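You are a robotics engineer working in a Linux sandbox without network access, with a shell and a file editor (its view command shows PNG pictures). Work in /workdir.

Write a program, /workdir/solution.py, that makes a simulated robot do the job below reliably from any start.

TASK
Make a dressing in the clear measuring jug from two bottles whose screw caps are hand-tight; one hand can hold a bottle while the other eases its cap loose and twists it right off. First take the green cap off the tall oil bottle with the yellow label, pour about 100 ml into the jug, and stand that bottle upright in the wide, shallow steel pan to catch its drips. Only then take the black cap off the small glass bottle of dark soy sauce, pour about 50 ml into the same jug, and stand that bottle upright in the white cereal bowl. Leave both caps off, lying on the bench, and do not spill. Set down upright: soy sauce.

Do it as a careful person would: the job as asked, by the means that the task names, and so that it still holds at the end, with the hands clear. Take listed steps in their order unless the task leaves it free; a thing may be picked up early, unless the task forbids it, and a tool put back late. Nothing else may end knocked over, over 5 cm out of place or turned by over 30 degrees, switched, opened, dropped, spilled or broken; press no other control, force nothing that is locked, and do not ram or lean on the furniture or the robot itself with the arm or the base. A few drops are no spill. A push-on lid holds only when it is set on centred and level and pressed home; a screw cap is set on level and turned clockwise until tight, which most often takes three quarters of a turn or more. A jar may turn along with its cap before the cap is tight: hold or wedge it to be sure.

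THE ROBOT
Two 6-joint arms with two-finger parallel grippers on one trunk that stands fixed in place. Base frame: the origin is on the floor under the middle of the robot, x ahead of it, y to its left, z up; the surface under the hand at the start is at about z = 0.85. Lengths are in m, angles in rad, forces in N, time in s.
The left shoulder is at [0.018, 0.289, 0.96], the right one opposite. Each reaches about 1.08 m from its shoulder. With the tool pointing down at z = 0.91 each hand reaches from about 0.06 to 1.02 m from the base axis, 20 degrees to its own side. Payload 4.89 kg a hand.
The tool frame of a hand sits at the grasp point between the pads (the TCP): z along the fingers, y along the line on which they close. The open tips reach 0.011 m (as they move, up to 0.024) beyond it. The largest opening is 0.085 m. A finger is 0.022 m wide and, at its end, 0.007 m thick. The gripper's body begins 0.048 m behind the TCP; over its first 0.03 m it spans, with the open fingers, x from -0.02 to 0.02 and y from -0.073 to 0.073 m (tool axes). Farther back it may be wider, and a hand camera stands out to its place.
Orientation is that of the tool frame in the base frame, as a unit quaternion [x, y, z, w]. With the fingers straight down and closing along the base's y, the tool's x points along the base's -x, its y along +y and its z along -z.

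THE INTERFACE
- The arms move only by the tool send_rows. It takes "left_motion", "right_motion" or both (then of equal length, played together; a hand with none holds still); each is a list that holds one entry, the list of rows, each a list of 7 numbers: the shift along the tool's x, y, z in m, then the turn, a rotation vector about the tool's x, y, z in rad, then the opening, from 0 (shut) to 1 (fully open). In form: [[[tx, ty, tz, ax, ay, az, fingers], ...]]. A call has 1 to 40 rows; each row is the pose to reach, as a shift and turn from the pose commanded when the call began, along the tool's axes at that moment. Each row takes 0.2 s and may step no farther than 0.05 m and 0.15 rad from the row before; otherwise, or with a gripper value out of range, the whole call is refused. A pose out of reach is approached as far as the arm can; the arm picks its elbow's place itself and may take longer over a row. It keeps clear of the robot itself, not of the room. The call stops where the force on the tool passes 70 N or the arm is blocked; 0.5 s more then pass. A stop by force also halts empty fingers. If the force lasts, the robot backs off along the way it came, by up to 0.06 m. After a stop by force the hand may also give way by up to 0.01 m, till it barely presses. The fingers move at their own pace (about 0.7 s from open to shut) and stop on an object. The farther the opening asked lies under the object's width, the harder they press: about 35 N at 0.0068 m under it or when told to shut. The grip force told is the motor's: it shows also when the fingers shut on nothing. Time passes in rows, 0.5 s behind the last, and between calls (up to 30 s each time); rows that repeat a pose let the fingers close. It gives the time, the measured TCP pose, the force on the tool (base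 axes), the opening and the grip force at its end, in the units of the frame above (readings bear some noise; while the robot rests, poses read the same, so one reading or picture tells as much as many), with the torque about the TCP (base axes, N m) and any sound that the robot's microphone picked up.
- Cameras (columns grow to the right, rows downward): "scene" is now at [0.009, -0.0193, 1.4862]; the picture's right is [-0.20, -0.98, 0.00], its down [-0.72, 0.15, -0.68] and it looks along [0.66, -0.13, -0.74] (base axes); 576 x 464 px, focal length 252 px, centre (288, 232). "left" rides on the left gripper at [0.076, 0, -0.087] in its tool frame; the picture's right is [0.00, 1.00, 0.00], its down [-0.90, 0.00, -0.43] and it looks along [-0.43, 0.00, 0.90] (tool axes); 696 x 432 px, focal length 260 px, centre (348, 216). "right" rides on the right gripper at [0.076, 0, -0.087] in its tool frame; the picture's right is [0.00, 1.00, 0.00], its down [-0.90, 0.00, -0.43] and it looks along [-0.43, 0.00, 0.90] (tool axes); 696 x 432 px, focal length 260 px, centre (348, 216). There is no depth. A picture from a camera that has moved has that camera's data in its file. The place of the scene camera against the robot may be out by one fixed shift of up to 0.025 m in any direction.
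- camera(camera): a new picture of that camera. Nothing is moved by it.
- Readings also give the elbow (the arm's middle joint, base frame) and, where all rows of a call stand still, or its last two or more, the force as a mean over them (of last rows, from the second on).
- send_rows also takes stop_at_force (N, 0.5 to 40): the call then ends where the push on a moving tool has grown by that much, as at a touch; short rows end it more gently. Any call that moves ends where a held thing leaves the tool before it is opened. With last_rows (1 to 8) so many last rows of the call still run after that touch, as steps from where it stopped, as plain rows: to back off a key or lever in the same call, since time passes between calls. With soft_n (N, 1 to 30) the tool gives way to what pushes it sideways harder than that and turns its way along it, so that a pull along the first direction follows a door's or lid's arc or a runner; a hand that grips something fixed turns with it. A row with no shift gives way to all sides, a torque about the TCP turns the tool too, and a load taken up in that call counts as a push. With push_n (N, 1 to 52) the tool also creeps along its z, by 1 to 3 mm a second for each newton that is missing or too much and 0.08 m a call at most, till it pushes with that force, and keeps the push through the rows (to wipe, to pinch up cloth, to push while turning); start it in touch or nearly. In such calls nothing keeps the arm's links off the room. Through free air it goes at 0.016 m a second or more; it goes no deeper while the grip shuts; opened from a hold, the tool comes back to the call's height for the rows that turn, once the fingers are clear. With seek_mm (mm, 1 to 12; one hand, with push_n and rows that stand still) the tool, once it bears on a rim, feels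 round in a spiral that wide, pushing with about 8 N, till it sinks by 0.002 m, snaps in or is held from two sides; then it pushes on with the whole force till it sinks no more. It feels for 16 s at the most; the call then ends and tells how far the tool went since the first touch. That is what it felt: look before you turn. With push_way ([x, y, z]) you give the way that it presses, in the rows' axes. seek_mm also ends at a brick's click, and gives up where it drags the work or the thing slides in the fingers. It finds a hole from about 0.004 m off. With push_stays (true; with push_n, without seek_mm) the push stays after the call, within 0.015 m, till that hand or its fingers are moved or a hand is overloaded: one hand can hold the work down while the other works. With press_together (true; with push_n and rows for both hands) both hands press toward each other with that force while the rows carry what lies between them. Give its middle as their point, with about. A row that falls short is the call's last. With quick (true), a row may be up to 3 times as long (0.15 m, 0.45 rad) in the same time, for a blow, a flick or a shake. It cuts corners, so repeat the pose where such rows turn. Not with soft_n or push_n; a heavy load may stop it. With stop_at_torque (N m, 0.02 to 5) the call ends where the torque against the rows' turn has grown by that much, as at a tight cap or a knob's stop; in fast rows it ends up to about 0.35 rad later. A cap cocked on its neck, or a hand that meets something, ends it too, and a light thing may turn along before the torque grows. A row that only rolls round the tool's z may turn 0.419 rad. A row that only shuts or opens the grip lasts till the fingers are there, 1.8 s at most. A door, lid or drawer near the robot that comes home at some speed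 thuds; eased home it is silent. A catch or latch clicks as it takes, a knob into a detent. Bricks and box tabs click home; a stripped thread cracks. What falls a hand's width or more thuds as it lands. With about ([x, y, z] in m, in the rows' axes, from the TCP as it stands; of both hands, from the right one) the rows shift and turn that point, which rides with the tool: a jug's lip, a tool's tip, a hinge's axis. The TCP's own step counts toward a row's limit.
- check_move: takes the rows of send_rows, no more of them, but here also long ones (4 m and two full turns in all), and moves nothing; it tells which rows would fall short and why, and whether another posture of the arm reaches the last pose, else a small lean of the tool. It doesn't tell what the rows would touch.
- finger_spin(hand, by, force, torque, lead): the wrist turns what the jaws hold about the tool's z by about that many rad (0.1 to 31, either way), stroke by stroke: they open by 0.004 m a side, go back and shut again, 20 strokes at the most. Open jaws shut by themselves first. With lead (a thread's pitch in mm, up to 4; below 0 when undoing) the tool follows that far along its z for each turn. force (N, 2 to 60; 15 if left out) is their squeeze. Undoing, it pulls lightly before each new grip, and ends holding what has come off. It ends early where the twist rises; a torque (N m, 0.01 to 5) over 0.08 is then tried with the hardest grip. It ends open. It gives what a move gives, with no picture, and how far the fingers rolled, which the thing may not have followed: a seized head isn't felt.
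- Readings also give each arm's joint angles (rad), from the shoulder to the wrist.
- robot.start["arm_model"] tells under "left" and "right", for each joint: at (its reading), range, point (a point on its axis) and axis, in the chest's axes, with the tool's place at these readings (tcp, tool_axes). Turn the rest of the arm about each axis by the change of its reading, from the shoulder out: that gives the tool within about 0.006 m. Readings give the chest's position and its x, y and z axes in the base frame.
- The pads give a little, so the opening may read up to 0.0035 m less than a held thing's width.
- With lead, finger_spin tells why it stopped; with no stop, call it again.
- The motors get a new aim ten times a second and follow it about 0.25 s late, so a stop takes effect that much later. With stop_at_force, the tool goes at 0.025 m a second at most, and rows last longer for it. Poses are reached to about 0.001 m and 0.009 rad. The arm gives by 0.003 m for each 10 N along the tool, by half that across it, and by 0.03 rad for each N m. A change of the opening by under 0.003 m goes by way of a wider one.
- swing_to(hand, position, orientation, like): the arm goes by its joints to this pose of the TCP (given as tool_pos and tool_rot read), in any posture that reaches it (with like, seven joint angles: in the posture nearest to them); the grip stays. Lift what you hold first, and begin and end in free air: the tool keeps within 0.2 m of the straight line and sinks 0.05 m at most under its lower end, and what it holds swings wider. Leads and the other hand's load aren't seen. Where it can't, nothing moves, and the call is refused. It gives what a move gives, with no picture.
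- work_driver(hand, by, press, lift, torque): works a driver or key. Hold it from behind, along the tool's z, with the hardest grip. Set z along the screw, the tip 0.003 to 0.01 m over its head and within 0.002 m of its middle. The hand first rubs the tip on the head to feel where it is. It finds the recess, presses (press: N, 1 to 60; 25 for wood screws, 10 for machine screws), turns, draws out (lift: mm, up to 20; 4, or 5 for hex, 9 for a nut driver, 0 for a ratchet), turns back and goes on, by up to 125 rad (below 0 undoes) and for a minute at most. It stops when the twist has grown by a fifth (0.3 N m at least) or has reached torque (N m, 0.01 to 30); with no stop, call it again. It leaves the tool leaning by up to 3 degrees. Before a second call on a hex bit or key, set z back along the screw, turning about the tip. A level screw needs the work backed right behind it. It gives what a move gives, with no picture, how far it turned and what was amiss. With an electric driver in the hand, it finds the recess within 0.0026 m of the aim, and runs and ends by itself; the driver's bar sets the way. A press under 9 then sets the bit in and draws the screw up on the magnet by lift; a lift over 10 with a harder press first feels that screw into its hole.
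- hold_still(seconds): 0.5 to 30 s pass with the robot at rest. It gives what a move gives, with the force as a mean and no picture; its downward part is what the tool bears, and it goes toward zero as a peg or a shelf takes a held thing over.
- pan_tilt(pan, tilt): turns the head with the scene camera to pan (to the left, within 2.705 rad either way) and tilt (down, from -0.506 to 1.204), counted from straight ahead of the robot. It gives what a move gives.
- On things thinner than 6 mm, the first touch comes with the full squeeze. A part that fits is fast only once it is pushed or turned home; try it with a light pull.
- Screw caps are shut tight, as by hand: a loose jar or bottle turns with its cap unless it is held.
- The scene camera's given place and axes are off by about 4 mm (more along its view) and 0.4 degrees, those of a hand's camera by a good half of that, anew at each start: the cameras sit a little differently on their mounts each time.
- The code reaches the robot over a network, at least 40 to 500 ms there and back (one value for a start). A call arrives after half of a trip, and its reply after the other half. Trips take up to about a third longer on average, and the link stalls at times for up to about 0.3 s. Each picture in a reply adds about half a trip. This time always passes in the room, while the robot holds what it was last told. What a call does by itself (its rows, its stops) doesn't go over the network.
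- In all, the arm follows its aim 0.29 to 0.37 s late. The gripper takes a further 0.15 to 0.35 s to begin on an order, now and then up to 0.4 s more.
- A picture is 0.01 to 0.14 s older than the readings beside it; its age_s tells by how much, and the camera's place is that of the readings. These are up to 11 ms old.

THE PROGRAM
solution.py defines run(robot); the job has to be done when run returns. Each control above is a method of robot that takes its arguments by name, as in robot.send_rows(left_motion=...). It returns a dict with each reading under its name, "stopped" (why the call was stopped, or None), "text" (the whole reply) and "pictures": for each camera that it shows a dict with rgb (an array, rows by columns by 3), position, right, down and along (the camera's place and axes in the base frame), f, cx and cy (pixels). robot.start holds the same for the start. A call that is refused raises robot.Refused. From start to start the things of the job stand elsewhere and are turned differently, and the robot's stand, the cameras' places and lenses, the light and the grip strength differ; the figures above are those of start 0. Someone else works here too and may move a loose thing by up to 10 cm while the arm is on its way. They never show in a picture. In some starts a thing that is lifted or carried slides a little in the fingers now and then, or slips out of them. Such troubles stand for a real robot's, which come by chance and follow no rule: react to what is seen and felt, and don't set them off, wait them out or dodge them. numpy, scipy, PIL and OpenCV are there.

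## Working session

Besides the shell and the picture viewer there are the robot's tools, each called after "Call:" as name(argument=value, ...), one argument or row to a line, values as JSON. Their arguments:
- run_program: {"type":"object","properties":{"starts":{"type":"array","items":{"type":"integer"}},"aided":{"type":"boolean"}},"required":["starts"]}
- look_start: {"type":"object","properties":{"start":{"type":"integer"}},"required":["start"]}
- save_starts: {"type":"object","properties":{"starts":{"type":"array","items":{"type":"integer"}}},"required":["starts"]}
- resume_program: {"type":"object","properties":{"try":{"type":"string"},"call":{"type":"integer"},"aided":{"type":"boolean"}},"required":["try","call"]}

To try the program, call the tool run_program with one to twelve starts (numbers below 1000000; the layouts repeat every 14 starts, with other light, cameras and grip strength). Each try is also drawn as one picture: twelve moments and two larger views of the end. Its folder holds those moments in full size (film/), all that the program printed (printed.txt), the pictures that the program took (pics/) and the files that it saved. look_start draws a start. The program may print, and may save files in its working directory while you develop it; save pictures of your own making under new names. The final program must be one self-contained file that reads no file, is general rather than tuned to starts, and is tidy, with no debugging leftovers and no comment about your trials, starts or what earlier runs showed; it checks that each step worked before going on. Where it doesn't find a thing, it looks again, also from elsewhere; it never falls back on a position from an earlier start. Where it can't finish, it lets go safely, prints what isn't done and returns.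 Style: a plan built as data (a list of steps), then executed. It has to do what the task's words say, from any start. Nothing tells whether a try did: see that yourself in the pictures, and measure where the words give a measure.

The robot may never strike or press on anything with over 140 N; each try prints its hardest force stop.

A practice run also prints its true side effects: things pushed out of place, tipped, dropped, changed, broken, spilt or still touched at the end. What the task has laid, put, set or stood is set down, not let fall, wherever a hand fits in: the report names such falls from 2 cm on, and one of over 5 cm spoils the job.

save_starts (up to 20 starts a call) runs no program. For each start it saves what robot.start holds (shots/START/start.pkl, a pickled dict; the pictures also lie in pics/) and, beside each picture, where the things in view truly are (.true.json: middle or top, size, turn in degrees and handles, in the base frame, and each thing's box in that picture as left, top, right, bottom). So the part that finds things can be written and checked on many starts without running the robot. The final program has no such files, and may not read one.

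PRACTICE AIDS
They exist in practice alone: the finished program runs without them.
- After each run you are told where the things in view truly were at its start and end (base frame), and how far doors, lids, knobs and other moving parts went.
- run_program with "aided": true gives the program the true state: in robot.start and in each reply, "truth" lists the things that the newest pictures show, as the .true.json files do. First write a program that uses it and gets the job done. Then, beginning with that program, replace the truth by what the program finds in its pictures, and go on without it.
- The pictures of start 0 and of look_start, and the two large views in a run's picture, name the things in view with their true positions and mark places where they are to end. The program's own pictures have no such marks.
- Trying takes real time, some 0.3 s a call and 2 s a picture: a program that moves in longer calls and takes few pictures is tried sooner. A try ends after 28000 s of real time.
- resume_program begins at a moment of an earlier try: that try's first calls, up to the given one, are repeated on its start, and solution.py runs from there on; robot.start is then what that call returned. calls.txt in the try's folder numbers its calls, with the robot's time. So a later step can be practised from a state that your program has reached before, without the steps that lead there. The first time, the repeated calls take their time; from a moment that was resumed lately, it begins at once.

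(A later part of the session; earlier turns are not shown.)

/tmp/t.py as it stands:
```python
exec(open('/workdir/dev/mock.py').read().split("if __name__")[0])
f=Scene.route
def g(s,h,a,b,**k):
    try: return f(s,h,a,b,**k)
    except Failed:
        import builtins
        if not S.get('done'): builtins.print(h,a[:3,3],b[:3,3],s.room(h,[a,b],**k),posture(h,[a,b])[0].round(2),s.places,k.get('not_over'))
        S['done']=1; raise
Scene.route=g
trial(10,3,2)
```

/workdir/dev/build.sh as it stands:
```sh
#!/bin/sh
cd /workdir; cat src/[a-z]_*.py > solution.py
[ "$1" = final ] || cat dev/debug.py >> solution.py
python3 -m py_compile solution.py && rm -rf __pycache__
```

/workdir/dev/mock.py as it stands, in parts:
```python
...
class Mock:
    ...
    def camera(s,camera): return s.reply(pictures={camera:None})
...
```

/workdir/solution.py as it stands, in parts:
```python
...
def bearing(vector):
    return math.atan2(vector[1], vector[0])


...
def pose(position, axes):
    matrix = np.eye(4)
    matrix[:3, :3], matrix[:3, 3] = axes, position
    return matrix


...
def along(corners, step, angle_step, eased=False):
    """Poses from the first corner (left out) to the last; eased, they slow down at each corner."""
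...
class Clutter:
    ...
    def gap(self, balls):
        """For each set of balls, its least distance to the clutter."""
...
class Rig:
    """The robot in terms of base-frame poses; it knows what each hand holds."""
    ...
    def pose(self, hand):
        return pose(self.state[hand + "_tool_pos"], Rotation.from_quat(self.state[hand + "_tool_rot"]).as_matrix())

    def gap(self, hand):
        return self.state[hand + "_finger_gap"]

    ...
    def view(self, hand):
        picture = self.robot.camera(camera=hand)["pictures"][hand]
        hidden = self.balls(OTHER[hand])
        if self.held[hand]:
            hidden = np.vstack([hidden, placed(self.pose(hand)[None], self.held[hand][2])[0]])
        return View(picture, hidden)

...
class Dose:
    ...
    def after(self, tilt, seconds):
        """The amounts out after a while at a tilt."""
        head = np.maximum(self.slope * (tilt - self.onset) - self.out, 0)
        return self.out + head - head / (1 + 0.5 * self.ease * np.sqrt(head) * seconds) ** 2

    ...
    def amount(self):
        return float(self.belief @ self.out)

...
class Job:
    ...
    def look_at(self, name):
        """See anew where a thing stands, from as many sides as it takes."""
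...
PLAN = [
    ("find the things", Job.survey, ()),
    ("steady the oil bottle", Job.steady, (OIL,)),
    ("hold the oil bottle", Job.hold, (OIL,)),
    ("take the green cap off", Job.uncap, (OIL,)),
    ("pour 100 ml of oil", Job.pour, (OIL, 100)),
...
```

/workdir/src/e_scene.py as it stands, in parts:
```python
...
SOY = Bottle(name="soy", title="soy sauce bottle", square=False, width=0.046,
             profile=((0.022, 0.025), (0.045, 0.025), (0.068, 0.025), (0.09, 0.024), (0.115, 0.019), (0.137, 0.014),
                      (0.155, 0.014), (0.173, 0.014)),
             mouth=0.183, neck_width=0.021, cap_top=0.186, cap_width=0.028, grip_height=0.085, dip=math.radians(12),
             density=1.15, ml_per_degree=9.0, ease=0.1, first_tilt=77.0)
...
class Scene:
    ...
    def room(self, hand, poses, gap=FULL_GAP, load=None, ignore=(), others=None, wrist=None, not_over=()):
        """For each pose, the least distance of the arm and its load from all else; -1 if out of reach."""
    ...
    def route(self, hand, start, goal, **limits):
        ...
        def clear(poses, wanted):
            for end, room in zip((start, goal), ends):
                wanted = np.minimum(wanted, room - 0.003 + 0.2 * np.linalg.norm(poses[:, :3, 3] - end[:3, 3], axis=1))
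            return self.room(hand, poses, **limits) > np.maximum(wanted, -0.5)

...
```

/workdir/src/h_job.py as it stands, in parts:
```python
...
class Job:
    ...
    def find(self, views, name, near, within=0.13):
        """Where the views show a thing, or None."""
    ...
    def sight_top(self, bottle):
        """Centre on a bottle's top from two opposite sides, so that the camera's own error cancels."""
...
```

```bash
cd /workdir; python3 - <<'E'
p='/workdir/src/e_scene.py'; s=open(p).read()
s=s.replace('''                wanted = np.minimum(wanted, room - 0.003 + 0.2 * np.linalg.norm(poses[:, :3, 3] - end[:3, 3], axis=1))
''','''                away = np.linalg.norm(poses[:, :3, 3] - end[:3, 3], axis=1)
                wanted = np.minimum(wanted, room - 0.003 + 0.25 * np.maximum(away - 0.03, 0))
''')
open(p,'w').write(s)
E
python3 /tmp/t.py | cut -c1-300
cat > dev/debug.py <<'E'


# ======== practice-only logging ========
import pickle as _pk, time as _time, builtins as _b
_LOG=open('log.txt','w'); _T={}; _S={'n':0,'clock':0,'views':[],'dose':[],'aided':False}
def _log(*a): _b.print('%6.1f #%d'%(_S['clock'],_S['n']),*a,file=_LOG,flush=True)
def print(*a): _b.print(*a); _log('PRINT',*a)
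def _truth(things):
    for t in things or []:
        _S['aided']=True
        n=t['name']; c=np.array(t.get('centre',t.get('top',[0,0,0])),float); k=None
        if n=='sunflower oil bottle': k='oil'
        if n=='soy sauce bottle': k='soy'
        if n=='measuring jug': k='jug'; a=np.radians(t['yaw']); c[:2]-=0.0125*np.array([np.cos(a),np.sin(a)])
        if n=='shallow pan': k='pan'
        if n=='bowl': k='bowl'
        if n=='used noodle cup': k='cup'
        if n=='lid': k='oilcap' if max(t['size'][:2])>0.033 else 'soycap'
        if k:
            touched=_S.setdefault('touched',{}).get(k[:3],-1)
            if k in _T and 'cap' not in k and touched<_T[k][3] and np.linalg.norm(_T[k][0]-c)>0.004: _log('   TRUTH MOVED',k,_T[k][0].round(3),_T[k][1],'seen',_T[k][3],'->',c.round(3),t.get('yaw'),t.get('tilt'))
            _T[k]=(c,t.get('yaw'),t.get('tilt'),_S['n'])
class _Spy:
    def __init__(s,r): s._r=r; s.start=r.start; s.Refused=r.Refused; _truth(r.start.get('truth')); s.last=dict(r.start)
    def __getattr__(s,name):
        f=getattr(s._r,name)
        def call(**kw):
            try: r=f(**kw)
            except Exception as e: _log('   REFUSED',name,e); raise
            _S['n']+=1; _S['clock']=r.get('clock',_S['clock']); s.last.update(r); rig=_S['job'].rig
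            for h in('left','right'):
                if rig.held[h]: _S.setdefault('touched',{})[rig.held[h].name[:3]]=_S['n']
            if name=='camera':
                _truth(r.get('truth'))
                for h in('left','right'):
                    held=rig.held[h]; k=held and held.name.replace(' ','')
                    if k in _T and _T[k][3]==_S['n']:
                        P=rig.pose(h); v=((_T[k][0]-P[:3,3])@P[:3,:3])*1000; key=(h,k)
                        if _S.get('inhand',{}).get(key) is None or abs(_S['inhand'][key]-v).max()>1.9:
                            _S.setdefault('inhand',{})[key]=v
                            _log('   inhand',h,k,v.round(0),'tilt',_T[k][2],'model %.0f'%np.degrees(np.arccos(min(1,(P@held.seat)[2,2]))),'gap',rig.gap(h),'z %.3f'%P[2,3])
            if name not in('camera','hold_still') and (r.get('stopped') or name=='finger_spin'):
                h=kw.get('hand') or ('left' if 'left_motion' in kw else 'right')
                _log('   stop',name,h,r[h+'_tool_pos'],r[h+'_force'],r[h+'_finger_gap'],str(r['stopped']).replace('the force on the tool changed by as much as was asked','TOUCH')[:130].split('; the commanded')[0],r.get('fingers rolled',''))
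            for l in r.get('text','').split('\n'):
                if l and not l.startswith(('left','right','chest','head','clock','stopped','fingers rolled','strokes','hardest','stops so','taken')): _log('   text:',l[:150])
            return r
        return call
def _wrap(cls,name,after=None,before=None):
    f=getattr(cls,name) if cls else globals()[name]
    def g(*a,**k):
        if before: before(*a,**k)
        t=_time.process_time(); r=f(*a,**k); _S['cpu']=_time.process_time()-t
        if after:
            q=after(r,*a,**k)
            if q is not None: r=q
        return r
    setattr(cls,name,g) if cls else globals().__setitem__(name,g)
    return g
def _loc(r,views,name,*a,**k):
    t=_T.get(name.replace('open ','').replace(' ',''))
    _log('   locate',name,len(views),r[0].round(3),'%.2f'%r[1],'err',None if t is None else ((r[0]-t[0][:2])*1000).round(1),'%.1fs'%_S['cpu'])
    _S['views'].append((name,[v._id for v in views],a,k,r,dict(_T)))
    if _TRUST and ' ' in name and t is not None and t[2] is not None and t[2]<8: return t[0][:2].copy(),0.9
_wrap(None,'locate',_loc)
_wrap(None,'flats_turn',lambda r,*a:_log('   flats %.0f'%np.degrees(r),'oil' in _T and _T['oil'][1] is not None and 'err %.0f'%((np.degrees(r)-_T['oil'][1]+45)%90-45)))
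_wrap(None,'handle_turn',lambda r,*a:_log('   handle %.0f'%np.degrees(r),'jug' in _T and 'err %.0f'%((np.degrees(r)-_T['jug'][1]+180)%360-180)))
def _view(r,self,picture,hidden=(),*a,**k):
    self._id=_S['n']; _pk.dump((picture,hidden,dict(_T)),open('v%03d.pkl'%_S['n'],'wb'))
_wrap(View,'__init__',_view)
_wrap(Job,'__init__',lambda r,self,*a:_S.__setitem__('job',self))
_wrap(Scene,'work_spot',lambda r,s,b,*a,**k:_log('   spot',r[0].round(3),'%.0f'%np.degrees(r[1]),'%.1fs'%_S['cpu']))
_wrap(Scene,'dish_grip',lambda r,*a,**k:_log('   dish %.0f room %.3f'%(np.degrees(bearing(r[0][:3,2])),r[1])))
_wrap(Scene,'route',lambda r,s,h,a,b,**k:_log('   route',h,b[:3,3].round(3),len(r),'top %.2f'%max(c[2,3] for c in r),'room %.3f'%s.room(h,along([a]+r,.025,.12),**k).min(),'%.1fs'%_S['cpu']))
_wrap(Rig,'fingers',lambda r,s,h,g:_log('   fingers',h,round(g,3),r,s.state[h+'_gripper_force'],s.state[h+'_force']))
def _weigh(r,s,tilt,clock,seconds,weight):
    _S['dose'].append((s.newton_per_ml,tilt,clock,seconds,weight)); _log('   dose %.2f %.0fs %.2f -> %.1f'%(tilt,seconds,weight,s.amount()))
_wrap(Dose,'weigh',_weigh)
def _snap(rig,hand):
    """aided: an extra picture for the truth"""
    if not _S['aided']: return
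    held=rig.held[hand]; cam=hand if held else 'scene'
    r=rig.robot.camera(camera=cam)
    if held and hand=='left': _pk.dump((r['pictures'][cam],held.name,held.seat,dict(_T),rig.pose(hand),rig.gap(hand)),open('h%03d.pkl'%_S['n'],'wb'))
_follow=Rig.follow
def _f(s,hand,poses,**k):
    try: return _follow(s,hand,poses,**k)
    finally:
        if len(poses)>1 or _S['n']%3==0: _snap(s,hand)
Rig.follow=_f
_wrap(Rig,'take',lambda r,s,h,*a:(_S.setdefault('inhand',{}).clear(),_snap(s,h))[1])
for _n in('recover','shift','put_aside','give_up'): _wrap(Job,_n,before=lambda s,*a,_n=_n,**k:_log('  >',_n))
_TRUST=False
_run=run
def run(robot):
    for i,(title,step,args) in enumerate(PLAN):
        PLAN[i]=(title,(lambda job,*a,step=step,title=title:(_log('STEP',title),step(job,*a))[1]),args)
    try: _run(_Spy(robot))
    finally: _pk.dump((_S['views'],_S['dose']),open('dbg.pkl','wb')); _log('END')
E
cat > dev/extra.py <<'E'

_TRUST=True
def _capdata(r,job,bottle):
    with suppress(Failed): job.look_at(bottle.cap)
def _opendata(r,job,bottle,dish):
    if bottle is SOY:
        with suppress(Failed): job.sight_top(bottle)
def _setup(r,job,robot):
    if int(1e4*abs(robot.start['left_tool_pos'][0]))%3==0: LEAST['bowl']=1; _log('FORCED HANDOVER')
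_wrap(Job,'__init__',_setup)
def _opentop(r,job,bottle):
    job.find([job.rig.view('right')],bottle.name,job.scene.places[bottle.name],0.025)
_new={Job.lay_cap:_wrap(Job,'lay_cap',_capdata),Job.stand:_wrap(Job,'stand',_opendata),Job.uncap:_wrap(Job,'uncap',_opentop)} if False else {}
for _n,_a in(('lay_cap',_capdata),('stand',_opendata),('uncap',_opentop)):
    _old=getattr(Job,_n); _g=_wrap(Job,_n,_a)
    PLAN[:]=[(t,_g if s is _old else s,a) for t,s,a in PLAN]
E
sed -i '/^_new=/d' dev/extra.py; dev/build.sh; cat dev/extra.py >> solution.py; python3 -m pyflakes solution.py 2>/dev/null | head; cd /tmp && python3 -c "
exec(open('/workdir/solution.py').read()); print(len(PLAN))"
```

```text
right [0.60059805 0.05097754 1.177     ] [ 0.515 -0.375  0.907] [0.005 0.039] [[ 0.53  0.56  0.76  1.32  1.57  0.35]
 [-0.2   0.06  2.16  2.21  1.57 -0.37]] {'oil': array([0.60059805, 0.05097754]), 'bowl': array([ 0.66886147, -0.17114214]), 'soy': array([0.38341527, 0.24705758]), 'pan': array([0.75885424, 0.15362139]), 'jug': array([ 0.47920378, -0.20347211])} ['jug', 'bowl', 'pan']
10 3 jug oil OK 757s cpu 17 ml 101 50  room 0.033 oil>60,5 p9/53 soy>51,23 b-60/28 lay the green cap on the bench: the right hand has no clear way
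10
```

```bash
cd /workdir && ls && wc -l src/*.py solution.py dev/*.py && cat dev/build.sh && cat dev/extra.py
```

```text
dev
m.png
m0.png
m1.png
m2.png
pics
runs
shots
solution.py
src
src_v1
start0
summ.py
    27 src/a_head.py
   162 src/b_body.py
   158 src/c_vision.py
    45 src/d_clutter.py
   299 src/e_scene.py
   105 src/f_rig.py
    54 src/g_dose.py
   419 src/h_job.py
  1383 solution.py
    72 dev/base.py
    31 dev/data.py
    99 dev/debug.py
    24 dev/e1.py
    21 dev/e2.py
    29 dev/e3.py
    60 dev/e4.py
    15 dev/e5.py
    11 dev/e6.py
    26 dev/e7.py
    15 dev/extra.py
   126 dev/mock.py
    15 dev/mont.py
    14 dev/tc.py
    24 dev/tp.py
    12 dev/tp2.py
    12 dev/tv.py
    23 dev/vis.py
  3281 total
#!/bin/sh
cd /workdir; cat src/[a-z]_*.py > solution.py
[ "$1" = final ] || cat dev/debug.py >> solution.py
python3 -m py_compile solution.py && rm -rf __pycache__

_TRUST=True
def _capdata(r,job,bottle):
    with suppress(Failed): job.look_at(bottle.cap)
def _opendata(r,job,bottle,dish):
    if bottle is SOY:
        with suppress(Failed): job.sight_top(bottle)
def _setup(r,job,robot):
    if int(1e4*abs(robot.start['left_tool_pos'][0]))%3==0: LEAST['bowl']=1; _log('FORCED HANDOVER')
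_wrap(Job,'__init__',_setup)
def _opentop(r,job,bottle):
    job.find([job.rig.view('right')],bottle.name,job.scene.places[bottle.name],0.025)
for _n,_a in(('lay_cap',_capdata),('stand',_opendata),('uncap',_opentop)):
    _old=getattr(Job,_n); _g=_wrap(Job,_n,_a)
    PLAN[:]=[(t,_g if s is _old else s,a) for t,s,a in PLAN]
```

```bash
cd /workdir && cat src/a_head.py src/b_body.py src/c_vision.py
```

```text
"""Make a dressing: uncap two bottles, dose each into the jug by weight, stand them in their dishes.

The right hand works from above: it looks, shifts a bottle by its cap and unscrews it.
The left hand grips the bottle from the side, pours and sets it down.
"""
import itertools
import math
from contextlib import suppress
from dataclasses import dataclass, replace

import cv2
import numpy as np
from scipy import ndimage
from scipy.sparse.csgraph import dijkstra
from scipy.spatial.distance import cdist
from scipy.spatial.transform import Rotation

BENCH = 0.85
UP = np.array([0.0, 0.0, 1.0])
WORK_AREA = ((0.16, 1.10), (-0.62, 0.56))
FULL_GAP = 0.085


class Failed(Exception):
    """A step did not work."""


# ---------------------------------------------------------------- poses and the robot's body

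SHOULDER = np.array([0.06, 0.42, 0.96])
UPPER_ARM, FOREARM, SIDE_OFFSET, WRIST, HAND = 0.425, 0.392, 0.134, 0.1, 0.242
JOINT_LOW = np.array([-2.85, -1.05, 0.25, -1.05, -2.75, -2.95])
JOINT_HIGH = np.array([2.85, 1.85, 2.57, 4.65, 2.75, 2.95])
MIRROR = np.diag([1.0, -1.0, 1.0])
CAMERA_AT = np.array([0.076, 0.0, -0.087])


def turn(axis, angle):
    return Rotation.from_rotvec(np.asarray(axis, float) * angle).as_matrix()


def heading(angle):
    return np.array([math.cos(angle), math.sin(angle), 0.0])


def bearing(vector):
    return math.atan2(vector[1], vector[0])


def at(place, height):
    """The point at a height over the bench."""
    return np.array([place[0], place[1], BENCH + height])


def pose(position, axes):
    matrix = np.eye(4)
    matrix[:3, :3], matrix[:3, 3] = axes, position
    return matrix


def upright(place, yaw, height=0.0):
    """The pose of a thing that stands at a place, with its foot at a height over the bench."""
    return pose(at(place, height), turn(UP, yaw))


def shifted(matrix, by):
    return pose(matrix[:3, 3] + by, matrix[:3, :3])


def backed(matrix, by):
    return shifted(matrix, -by * matrix[:3, 2])


def from_side(yaw, dip=0.0):
    """Tool axes with the fingers along the heading, dipped, and the camera on top."""
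    return turn(UP, yaw) @ turn([0, 1, 0], dip) @ np.array([[0, 0, 1.0], [0, -1, 0], [1, 0, 0]])


def from_above(yaw, lean=0.0):
    """Tool axes with the fingers down, leaning toward the heading, and the camera behind."""
    return turn(UP, yaw) @ turn([0, 1, 0], -lean) @ np.diag([-1.0, 1.0, -1.0])


def blend(start, end, shares):
    """Poses at the given shares of the straight way from one pose to another."""
    spin = Rotation.from_matrix(end[:3, :3] @ start[:3, :3].T).as_rotvec()
    poses = np.repeat([start], len(shares), axis=0)
    poses[:, :3, 3] += np.outer(shares, end[:3, 3] - start[:3, 3])
    poses[:, :3, :3] = Rotation.from_rotvec(np.outer(shares, spin)).as_matrix() @ start[:3, :3]
    return poses


def along(corners, step, angle_step, eased=False):
    """Poses from the first corner (left out) to the last; eased, they slow down at each corner."""
    poses = []
    for start, end in zip(corners, corners[1:]):
        angle = Rotation.from_matrix(end[:3, :3] @ start[:3, :3].T).magnitude()
        steps = max(np.linalg.norm(end[:3, 3] - start[:3, 3]) / step, angle / angle_step)
        if steps > 1e-4:
            count = math.ceil(steps + (2 if eased else 0))
            speeds = np.minimum(np.minimum(np.arange(count), np.arange(count)[::-1]) + 1, 3 if eased else 1)
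            poses += list(blend(start, end, np.cumsum(speeds) / speeds.sum()))
    return np.array(poses or [corners[-1]])


def hand_balls(gap):
    """Balls (x, y, z, radius) that cover the hand, in tool axes."""
    balls = [(0, 0, z, 0.041) for z in np.arange(-0.265, -0.11, 0.025)]
    balls += [(0, 0, -0.09, 0.033), (0.078, 0, -0.088, 0.022), (0.05, 0, -0.105, 0.012)]
    for side in (1, -1):
        balls += [(0, side * (gap / 2 + 0.003), z, 0.012) for z in (0.006, -0.015)]
        balls += [(0, side * (gap / 2 + 0.013), -0.04, 0.02), (0, side * 0.052, -0.072, 0.022),
                  (0, side * 0.018, -0.068, 0.022)]
    return np.array(balls)


def placed(poses, balls):
    """Balls given in a thing's own axes, at each of the poses."""
    poses = np.reshape(poses, (-1, 4, 4))
    centres = np.einsum("nij,kj->nki", poses[:, :3, :3], balls[:, :3]) + poses[:, None, :3, 3]
    return np.dstack([centres, np.broadcast_to(balls[:, 3], centres.shape[:2])])


def posture(hand, poses, gap=FULL_GAP, wrist=None):
    """For each pose: the six joint angles (NaN if out of reach) and balls that cover the arm.

    The right wrist keeps its first posture; the left is turned over so as to clear the bench.
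    """
    poses = np.asarray(poses).reshape(-1, 4, 4)
    wrist = wrist or (-1 if hand == "left" else 1)
    flip = np.eye(3) if hand == "left" else MIRROR
    axes, tcp = flip @ poses[:, :3, :3] @ flip, poses[:, :3, 3] @ flip
    dot = lambda a, b: (a * b).sum(axis=-1)
    x, z = axes[:, :, 0], axes[:, :, 2]
    last = tcp - HAND * z - SHOULDER
    with np.errstate(invalid="ignore", divide="ignore"):
        pan = np.arctan2(last[:, 1], last[:, 0]) + np.arcsin(SIDE_OFFSET / np.hypot(last[:, 0], last[:, 1]))
        out = np.stack([np.cos(pan), np.sin(pan), 0 * pan], axis=1)
        left = np.cross(UP, out)
        bend = wrist * np.arccos(-dot(z, left))
        link = -np.cross(left, z) / np.sin(bend)[:, None]
        middle = last - WRIST * link
        far, high = dot(middle, out), middle[:, 2]
        elbow = np.arccos((far ** 2 + high ** 2 - UPPER_ARM ** 2 - FOREARM ** 2) / (2 * UPPER_ARM * FOREARM))
        lift = np.arctan2(far, high) - np.arctan2(FOREARM * np.sin(elbow), UPPER_ARM + FOREARM * np.cos(elbow))
        nod = (lift + elbow - np.arctan2(-link[:, 2], dot(link, out)) + 1.15) % (2 * np.pi) - 1.15
        roll = np.arctan2(dot(np.cross(link, x), z), -dot(link, x))
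    joints = np.stack([-pan, lift, elbow, nod, bend, roll], axis=1)
    joints[~((joints > JOINT_LOW) & (joints < JOINT_HIGH)).all(axis=1) | (abs(bend) < 0.35)] = np.nan
    knee = UPPER_ARM * (np.sin(lift)[:, None] * out + np.cos(lift)[:, None] * UP)
    first = middle + SIDE_OFFSET * left
    chain = [(0.3 * knee - SIDE_OFFSET * left, knee - SIDE_OFFSET * left, 0.062, 6), (knee, first, 0.054, 11),
             (first + 0.02 * left, middle, 0.048, 5), (middle - 0.02 * link, last, 0.044, 4)]
    arm = [np.c_[(a + (b - a) * k + SHOULDER) @ flip, np.full(len(a), radius)]
           for a, b, radius, count in chain for k in np.linspace(0, 1, count)]
    return joints, np.hstack([np.nan_to_num(np.stack(arm, axis=1)), placed(poses, hand_balls(gap))])


def trunk_balls():
    """The mast and the two shoulder columns."""
    mast = [(-0.03, 0.0, z, 0.06) for z in np.arange(0.8, 1.6, 0.06)]
    columns = [(SHOULDER[0], side * SHOULDER[1], z, 0.075) for side in (1, -1) for z in (0.84, 0.9, 0.96)]
    return np.array(mast + columns)


def ball_gap(balls, others):
    """For each set of balls, its least distance to the other balls."""
    apart = (cdist(balls[..., :3].reshape(-1, 3), others[:, :3]) - others[:, 3]).min(axis=1)
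    return (apart.reshape(balls.shape[:2]) - balls[..., 3]).min(axis=1)


def body_gap(balls):
    """For each set of an arm's balls, how far its outer part is from its upper arm and the trunk."""
    upper, outer = balls[:, None, :6], balls[:, 17:, None]
    folded = np.linalg.norm(outer[..., :3] - upper[..., :3], axis=-1) - outer[..., 3] - upper[..., 3]
    return np.minimum(folded.min(axis=(1, 2)), ball_gap(balls[:, 12:], trunk_balls()))


def post_gap(balls, posts):
    """For each set of balls, its least distance to upright posts (x, y, radius, top)."""
    if not len(posts):
        return np.full(len(balls), np.inf)
    posts = np.asarray(posts)
    beside = np.hypot(balls[..., :1] - posts[:, 0], balls[..., 1:2] - posts[:, 1]) - posts[:, 2]
    above = balls[..., 2:3] - posts[:, 3]
    apart = np.hypot(np.maximum(beside, 0), np.maximum(above, 0)) + np.minimum(np.maximum(beside, above), 0)
    return (apart - balls[..., 3:]).min(axis=(1, 2))


# ---------------------------------------------------------------- vision

# What a thing looks like: (cue, radius, height over its foot, weight). An "edge" is a level
# circle seen as an outline, any other cue a level disc of that colour.
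LOOKS = {
    "oil": [("green", 0.016, 0.274, 0.35), ("edge", 0.018, 0.274, 0.15), ("edge", 0.018, 0.254, 0.1),
            ("amber", 0.028, 0.16, 0.25), ("edge", 0.041, 0.182, 0.15)],
    "soy": [("dark", 0.012, 0.184, 0.2), ("dark", 0.012, 0.166, 0.1), ("edge", 0.0135, 0.184, 0.3),
            ("edge", 0.0135, 0.164, 0.2), ("edge", 0.022, 0.085, 0.15), ("edge", 0.022, 0.012, 0.15),
            ("dark", 0.014, 0.04, 0.1), ("dark", 0.05, 0.15, -0.2)],
    "open oil": [("edge", 0.014, 0.273, 0.25), ("amber", 0.028, 0.15, 0.35), ("edge", 0.041, 0.132, 0.3)],
    "open soy": [("edge", 0.0105, 0.183, 0.3), ("edge", 0.022, 0.085, 0.3), ("edge", 0.022, 0.012, 0.3),
                 ("dark", 0.014, 0.03, 0.1)],
    "oil cap": [("green", 0.016, 0.014, 0.9), ("edge", 0.018, 0.016, 0.3), ("green", 0.04, 0.014, -0.9)],
    "soy cap": [("dark", 0.012, 0.014, 0.8), ("edge", 0.014, 0.016, 0.4), ("dark", 0.035, 0.014, -1.0)],
    "jug": [("edge", 0.043, 0.0, 0.55), ("edge", 0.058, 0.145, 0.45), ("dark", 0.05, 0.14, -0.2)],
    "pan": [("edge", 0.09, 0.047, 0.45), ("edge", 0.086, 0.022, 0.3), ("edge", 0.07, 0.003, 0.25),
            ("plain", 0.06, 0.01, 0.15), ("dark", 0.06, 0.01, -0.3), ("white", 0.06, 0.03, -0.15)],
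    "bowl": [("edge", 0.076, 0.066, 0.6), ("edge", 0.036, 0.01, 0.2), ("white", 0.065, 0.06, 0.2)],
}


def ramp(values, low, high):
    return np.clip((values - low) / (high - low), 0, 1).astype(np.float32)


class View:
    """A picture with its camera, its colour cues and the pixels that the robot does not hide."""

    def __init__(self, picture, hidden_by=()):
        self.eye = np.array(picture["position"], float)
        self.axes = np.array([picture["right"], picture["down"], picture["along"]], float)
        self.focal = picture["f"]
        self.centre = np.array([picture["cx"], picture["cy"]]) - 0.5
        rgb = cv2.GaussianBlur(np.asarray(picture["rgb"], np.float32), (0, 0), 0.7)
        rows, cols = np.indices(rgb.shape[:2])
        u, v = abs(cols - self.centre[0]) / self.focal, (rows - self.centre[1]) / self.focal
        own_fingers = (v > 0.12) & (u > 0.3) & ((u < 0.68) | (v > 0.32)) | (v > 0.6)
        self.clear = (~own_fingers).astype(np.float32)
        for *point, radius in hidden_by:
            depth = self.axes[2] @ (point - self.eye)
            if depth > radius:
                size = self.focal * radius * np.linalg.norm(point - self.eye) / depth ** 2
                cv2.circle(self.clear, tuple(map(int, self.project(point))), int(size), 0, -1)
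        steel = np.median(rgb[~own_fingers], axis=0)
        self.rgb = rgb * (128 / steel).astype(np.float32)
        red, green, blue = self.rgb.transpose(2, 0, 1)
        top, low = self.rgb.max(axis=2), self.rgb.min(axis=2)
        self.cues = {
            "green": ramp((green - np.maximum(red, blue)) / (green + 15), 0.12, 0.3),
            "amber": ramp((red - blue) / (red + 15), 0.08, 0.22),
            "dark": 1 - ramp(top, 60, 95),
            "white": ramp(low, 135, 170),
            "plain": 1 - ramp((top - low) / (top + 15), 0.1, 0.2),
        }
        slope = np.hypot(cv2.Sobel(green, -1, 1, 0), cv2.Sobel(green, -1, 0, 1)) / 8
        self.slope = slope
        self.grain = float(np.percentile(slope[~own_fingers], 35)) * 2 + 0.6

    def project(self, points):
        local = (np.asarray(points) - self.eye) @ self.axes.T
        return self.centre + self.focal * local[..., :2] / np.maximum(local[..., 2:], 1e-3)

    def level(self, image, xs, ys, z):
        """The image laid on the level plane at z; rows run along x and columns along y."""
        plane = np.array([[0, xs[1] - xs[0], xs[0]], [ys[1] - ys[0], 0, ys[0]], [0, 0, z]])
        plane[:, 2] -= self.eye
        lens = np.array([[self.focal, 0, self.centre[0]], [0, self.focal, self.centre[1]], [0, 0, 1]])
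        return cv2.warpPerspective(image, lens @ self.axes @ plane, (len(ys), len(xs)),
                                   flags=cv2.INTER_LINEAR | cv2.WARP_INVERSE_MAP)

    def edges(self, xs, ys, z):
        """Edge direction on a level plane as (cos, sin) of twice its normal, scaled by its strength."""
        step = xs[1] - xs[0]
        pixel = np.linalg.norm([xs.mean(), ys.mean(), z] - self.eye) / self.focal
        flat = cv2.GaussianBlur(self.level(self.rgb, xs, ys, z), (0, 0), 0.6)
        gx, gy = (cv2.Sobel(flat, -1, *order) * np.float32(pixel / step / 8) for order in ((0, 1), (1, 0)))
        xx, yy, xy = (gx * gx).mean(axis=2), (gy * gy).mean(axis=2), (gx * gy).mean(axis=2)
        total = xx + yy + self.grain ** 2
        return (xx - yy) / total, 2 * xy / total


def match(views, looks, xs, ys, foot):
    """How well a thing that stands at each place of the grid explains the views."""
    step = xs[1] - xs[0]
    score = np.zeros((len(xs), len(ys)), np.float32)
    for cue, radius, height, weight in looks:
        reach = int(radius / step) + 4
        dx, dy = np.mgrid[-reach:reach + 1, -reach:reach + 1] * step
        off, angle = np.hypot(dx, dy) - radius, 2 * np.arctan2(dy, dx)
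        shape = np.exp(-0.5 * (off / max(0.6 * step, 0.0008)) ** 2) if cue == "edge" else ramp(-off, -step, step)
        shape = shape / shape.sum()
        kernels = [shape * np.cos(angle), shape * np.sin(angle)] if cue == "edge" else [shape]
        seen, found = 0, [0] * len(kernels)
        for view in views:
            clear = cv2.erode(view.level(view.clear, xs, ys, foot + height), np.ones((5, 5)))
            layers = view.edges(xs, ys, foot + height) if cue == "edge" else [
                view.level(view.cues[cue], xs, ys, foot + height)]
            seen = seen + clear
            found = [total + layer * clear for total, layer in zip(found, layers)]
        spread = lambda image, kernel: cv2.filter2D(image, -1, kernel, borderType=cv2.BORDER_CONSTANT)
        score += weight * sum(map(spread, found, kernels)) / (spread(seen, shape) + 0.12 * len(views))
    return score


def locate(views, name, near=None, within=0.13, foot=BENCH, avoid=()):
    """The best place for a thing, and its score: over the whole bench or near a given place."""
    looks = LOOKS[name]
    border = max(radius for _, radius, _, _ in looks) + 0.01
    box = WORK_AREA if near is None else [(c - within, c + within) for c in near]
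    for step in (0.002, 0.0005 if border < 0.065 else 0.001):
        xs, ys = (np.arange(low - border, high + border, step) for low, high in box)
        score = match(views, looks, xs, ys, foot)
        allowed = (abs(xs - np.mean(box[0])) <= np.ptp(box[0]) / 2)[:, None] & (
            abs(ys - np.mean(box[1])) <= np.ptp(box[1]) / 2)
        for (x, y), radius in avoid:
            allowed &= np.hypot(xs[:, None] - x, ys - y) > radius
        smooth = np.where(allowed, cv2.GaussianBlur(score, (0, 0), 0.001 / step), -1)
        i, j = np.unravel_index(smooth.argmax(), smooth.shape)
        place = np.array([xs[i], ys[j]])
        box = [(c - 0.005, c + 0.005) for c in place]
    return place, float(smooth[i, j])


def best_turn(views, place, outlines, span):
    """The turn about the vertical, within span, that lays level outlines (height, points) on edges."""
    turns = np.radians(np.arange(0, span, 1.0))
    xs, ys = (np.arange(c - 0.12, c + 0.12, 0.001) for c in place)
    score = np.zeros(len(turns))
    for height, outline in outlines:
        points = np.exp(1j * turns)[:, None] * outline
        normal = 2 * np.angle(1j * np.gradient(points, axis=1))
        index = [(points.real + 0.12) / 0.001, (points.imag + 0.12) / 0.001]
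        for view in views:
            clear = cv2.erode(view.level(view.clear, xs, ys, BENCH + height), np.ones((5, 5)))
            cos, sin = (ndimage.map_coordinates(layer * clear, index, order=1)
                        for layer in view.edges(xs, ys, BENCH + height))
            score += (cos * np.cos(normal) + sin * np.sin(normal)).mean(axis=1)
    return float(turns[ndimage.gaussian_filter1d(score, 2.5, mode="wrap").argmax()])


def flats_turn(views, place):
    """The direction in which a flat side of the rounded-square oil bottle faces."""
    a = np.linspace(0, 2 * np.pi, 120)
    square = np.exp(1j * a) / (abs(np.cos(a)) ** 3.5 + abs(np.sin(a)) ** 3.5) ** (1 / 3.5)
    return best_turn(views, place, [(0.182, 0.038 * square), (0.132, 0.0395 * square), (0.056, 0.0395 * square)], 90)


def handle_turn(views, place):
    """The direction of the jug's handle, from its bar and the spout that lies opposite."""
    t = np.linspace(0, 1, 20)
    outlines = [(0.13, 0.094 + 0.016j * (t - 0.5))]
    for sign in (1, -1):
        outlines.append((0.135, 0.064 + 0.028 * t + 0.009j * sign))
        outlines.append((0.145, -0.072 + 0.022 * t + 1j * sign * (0.006 + 0.026 * t)))
    return best_turn(views, place, outlines, 360)
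```

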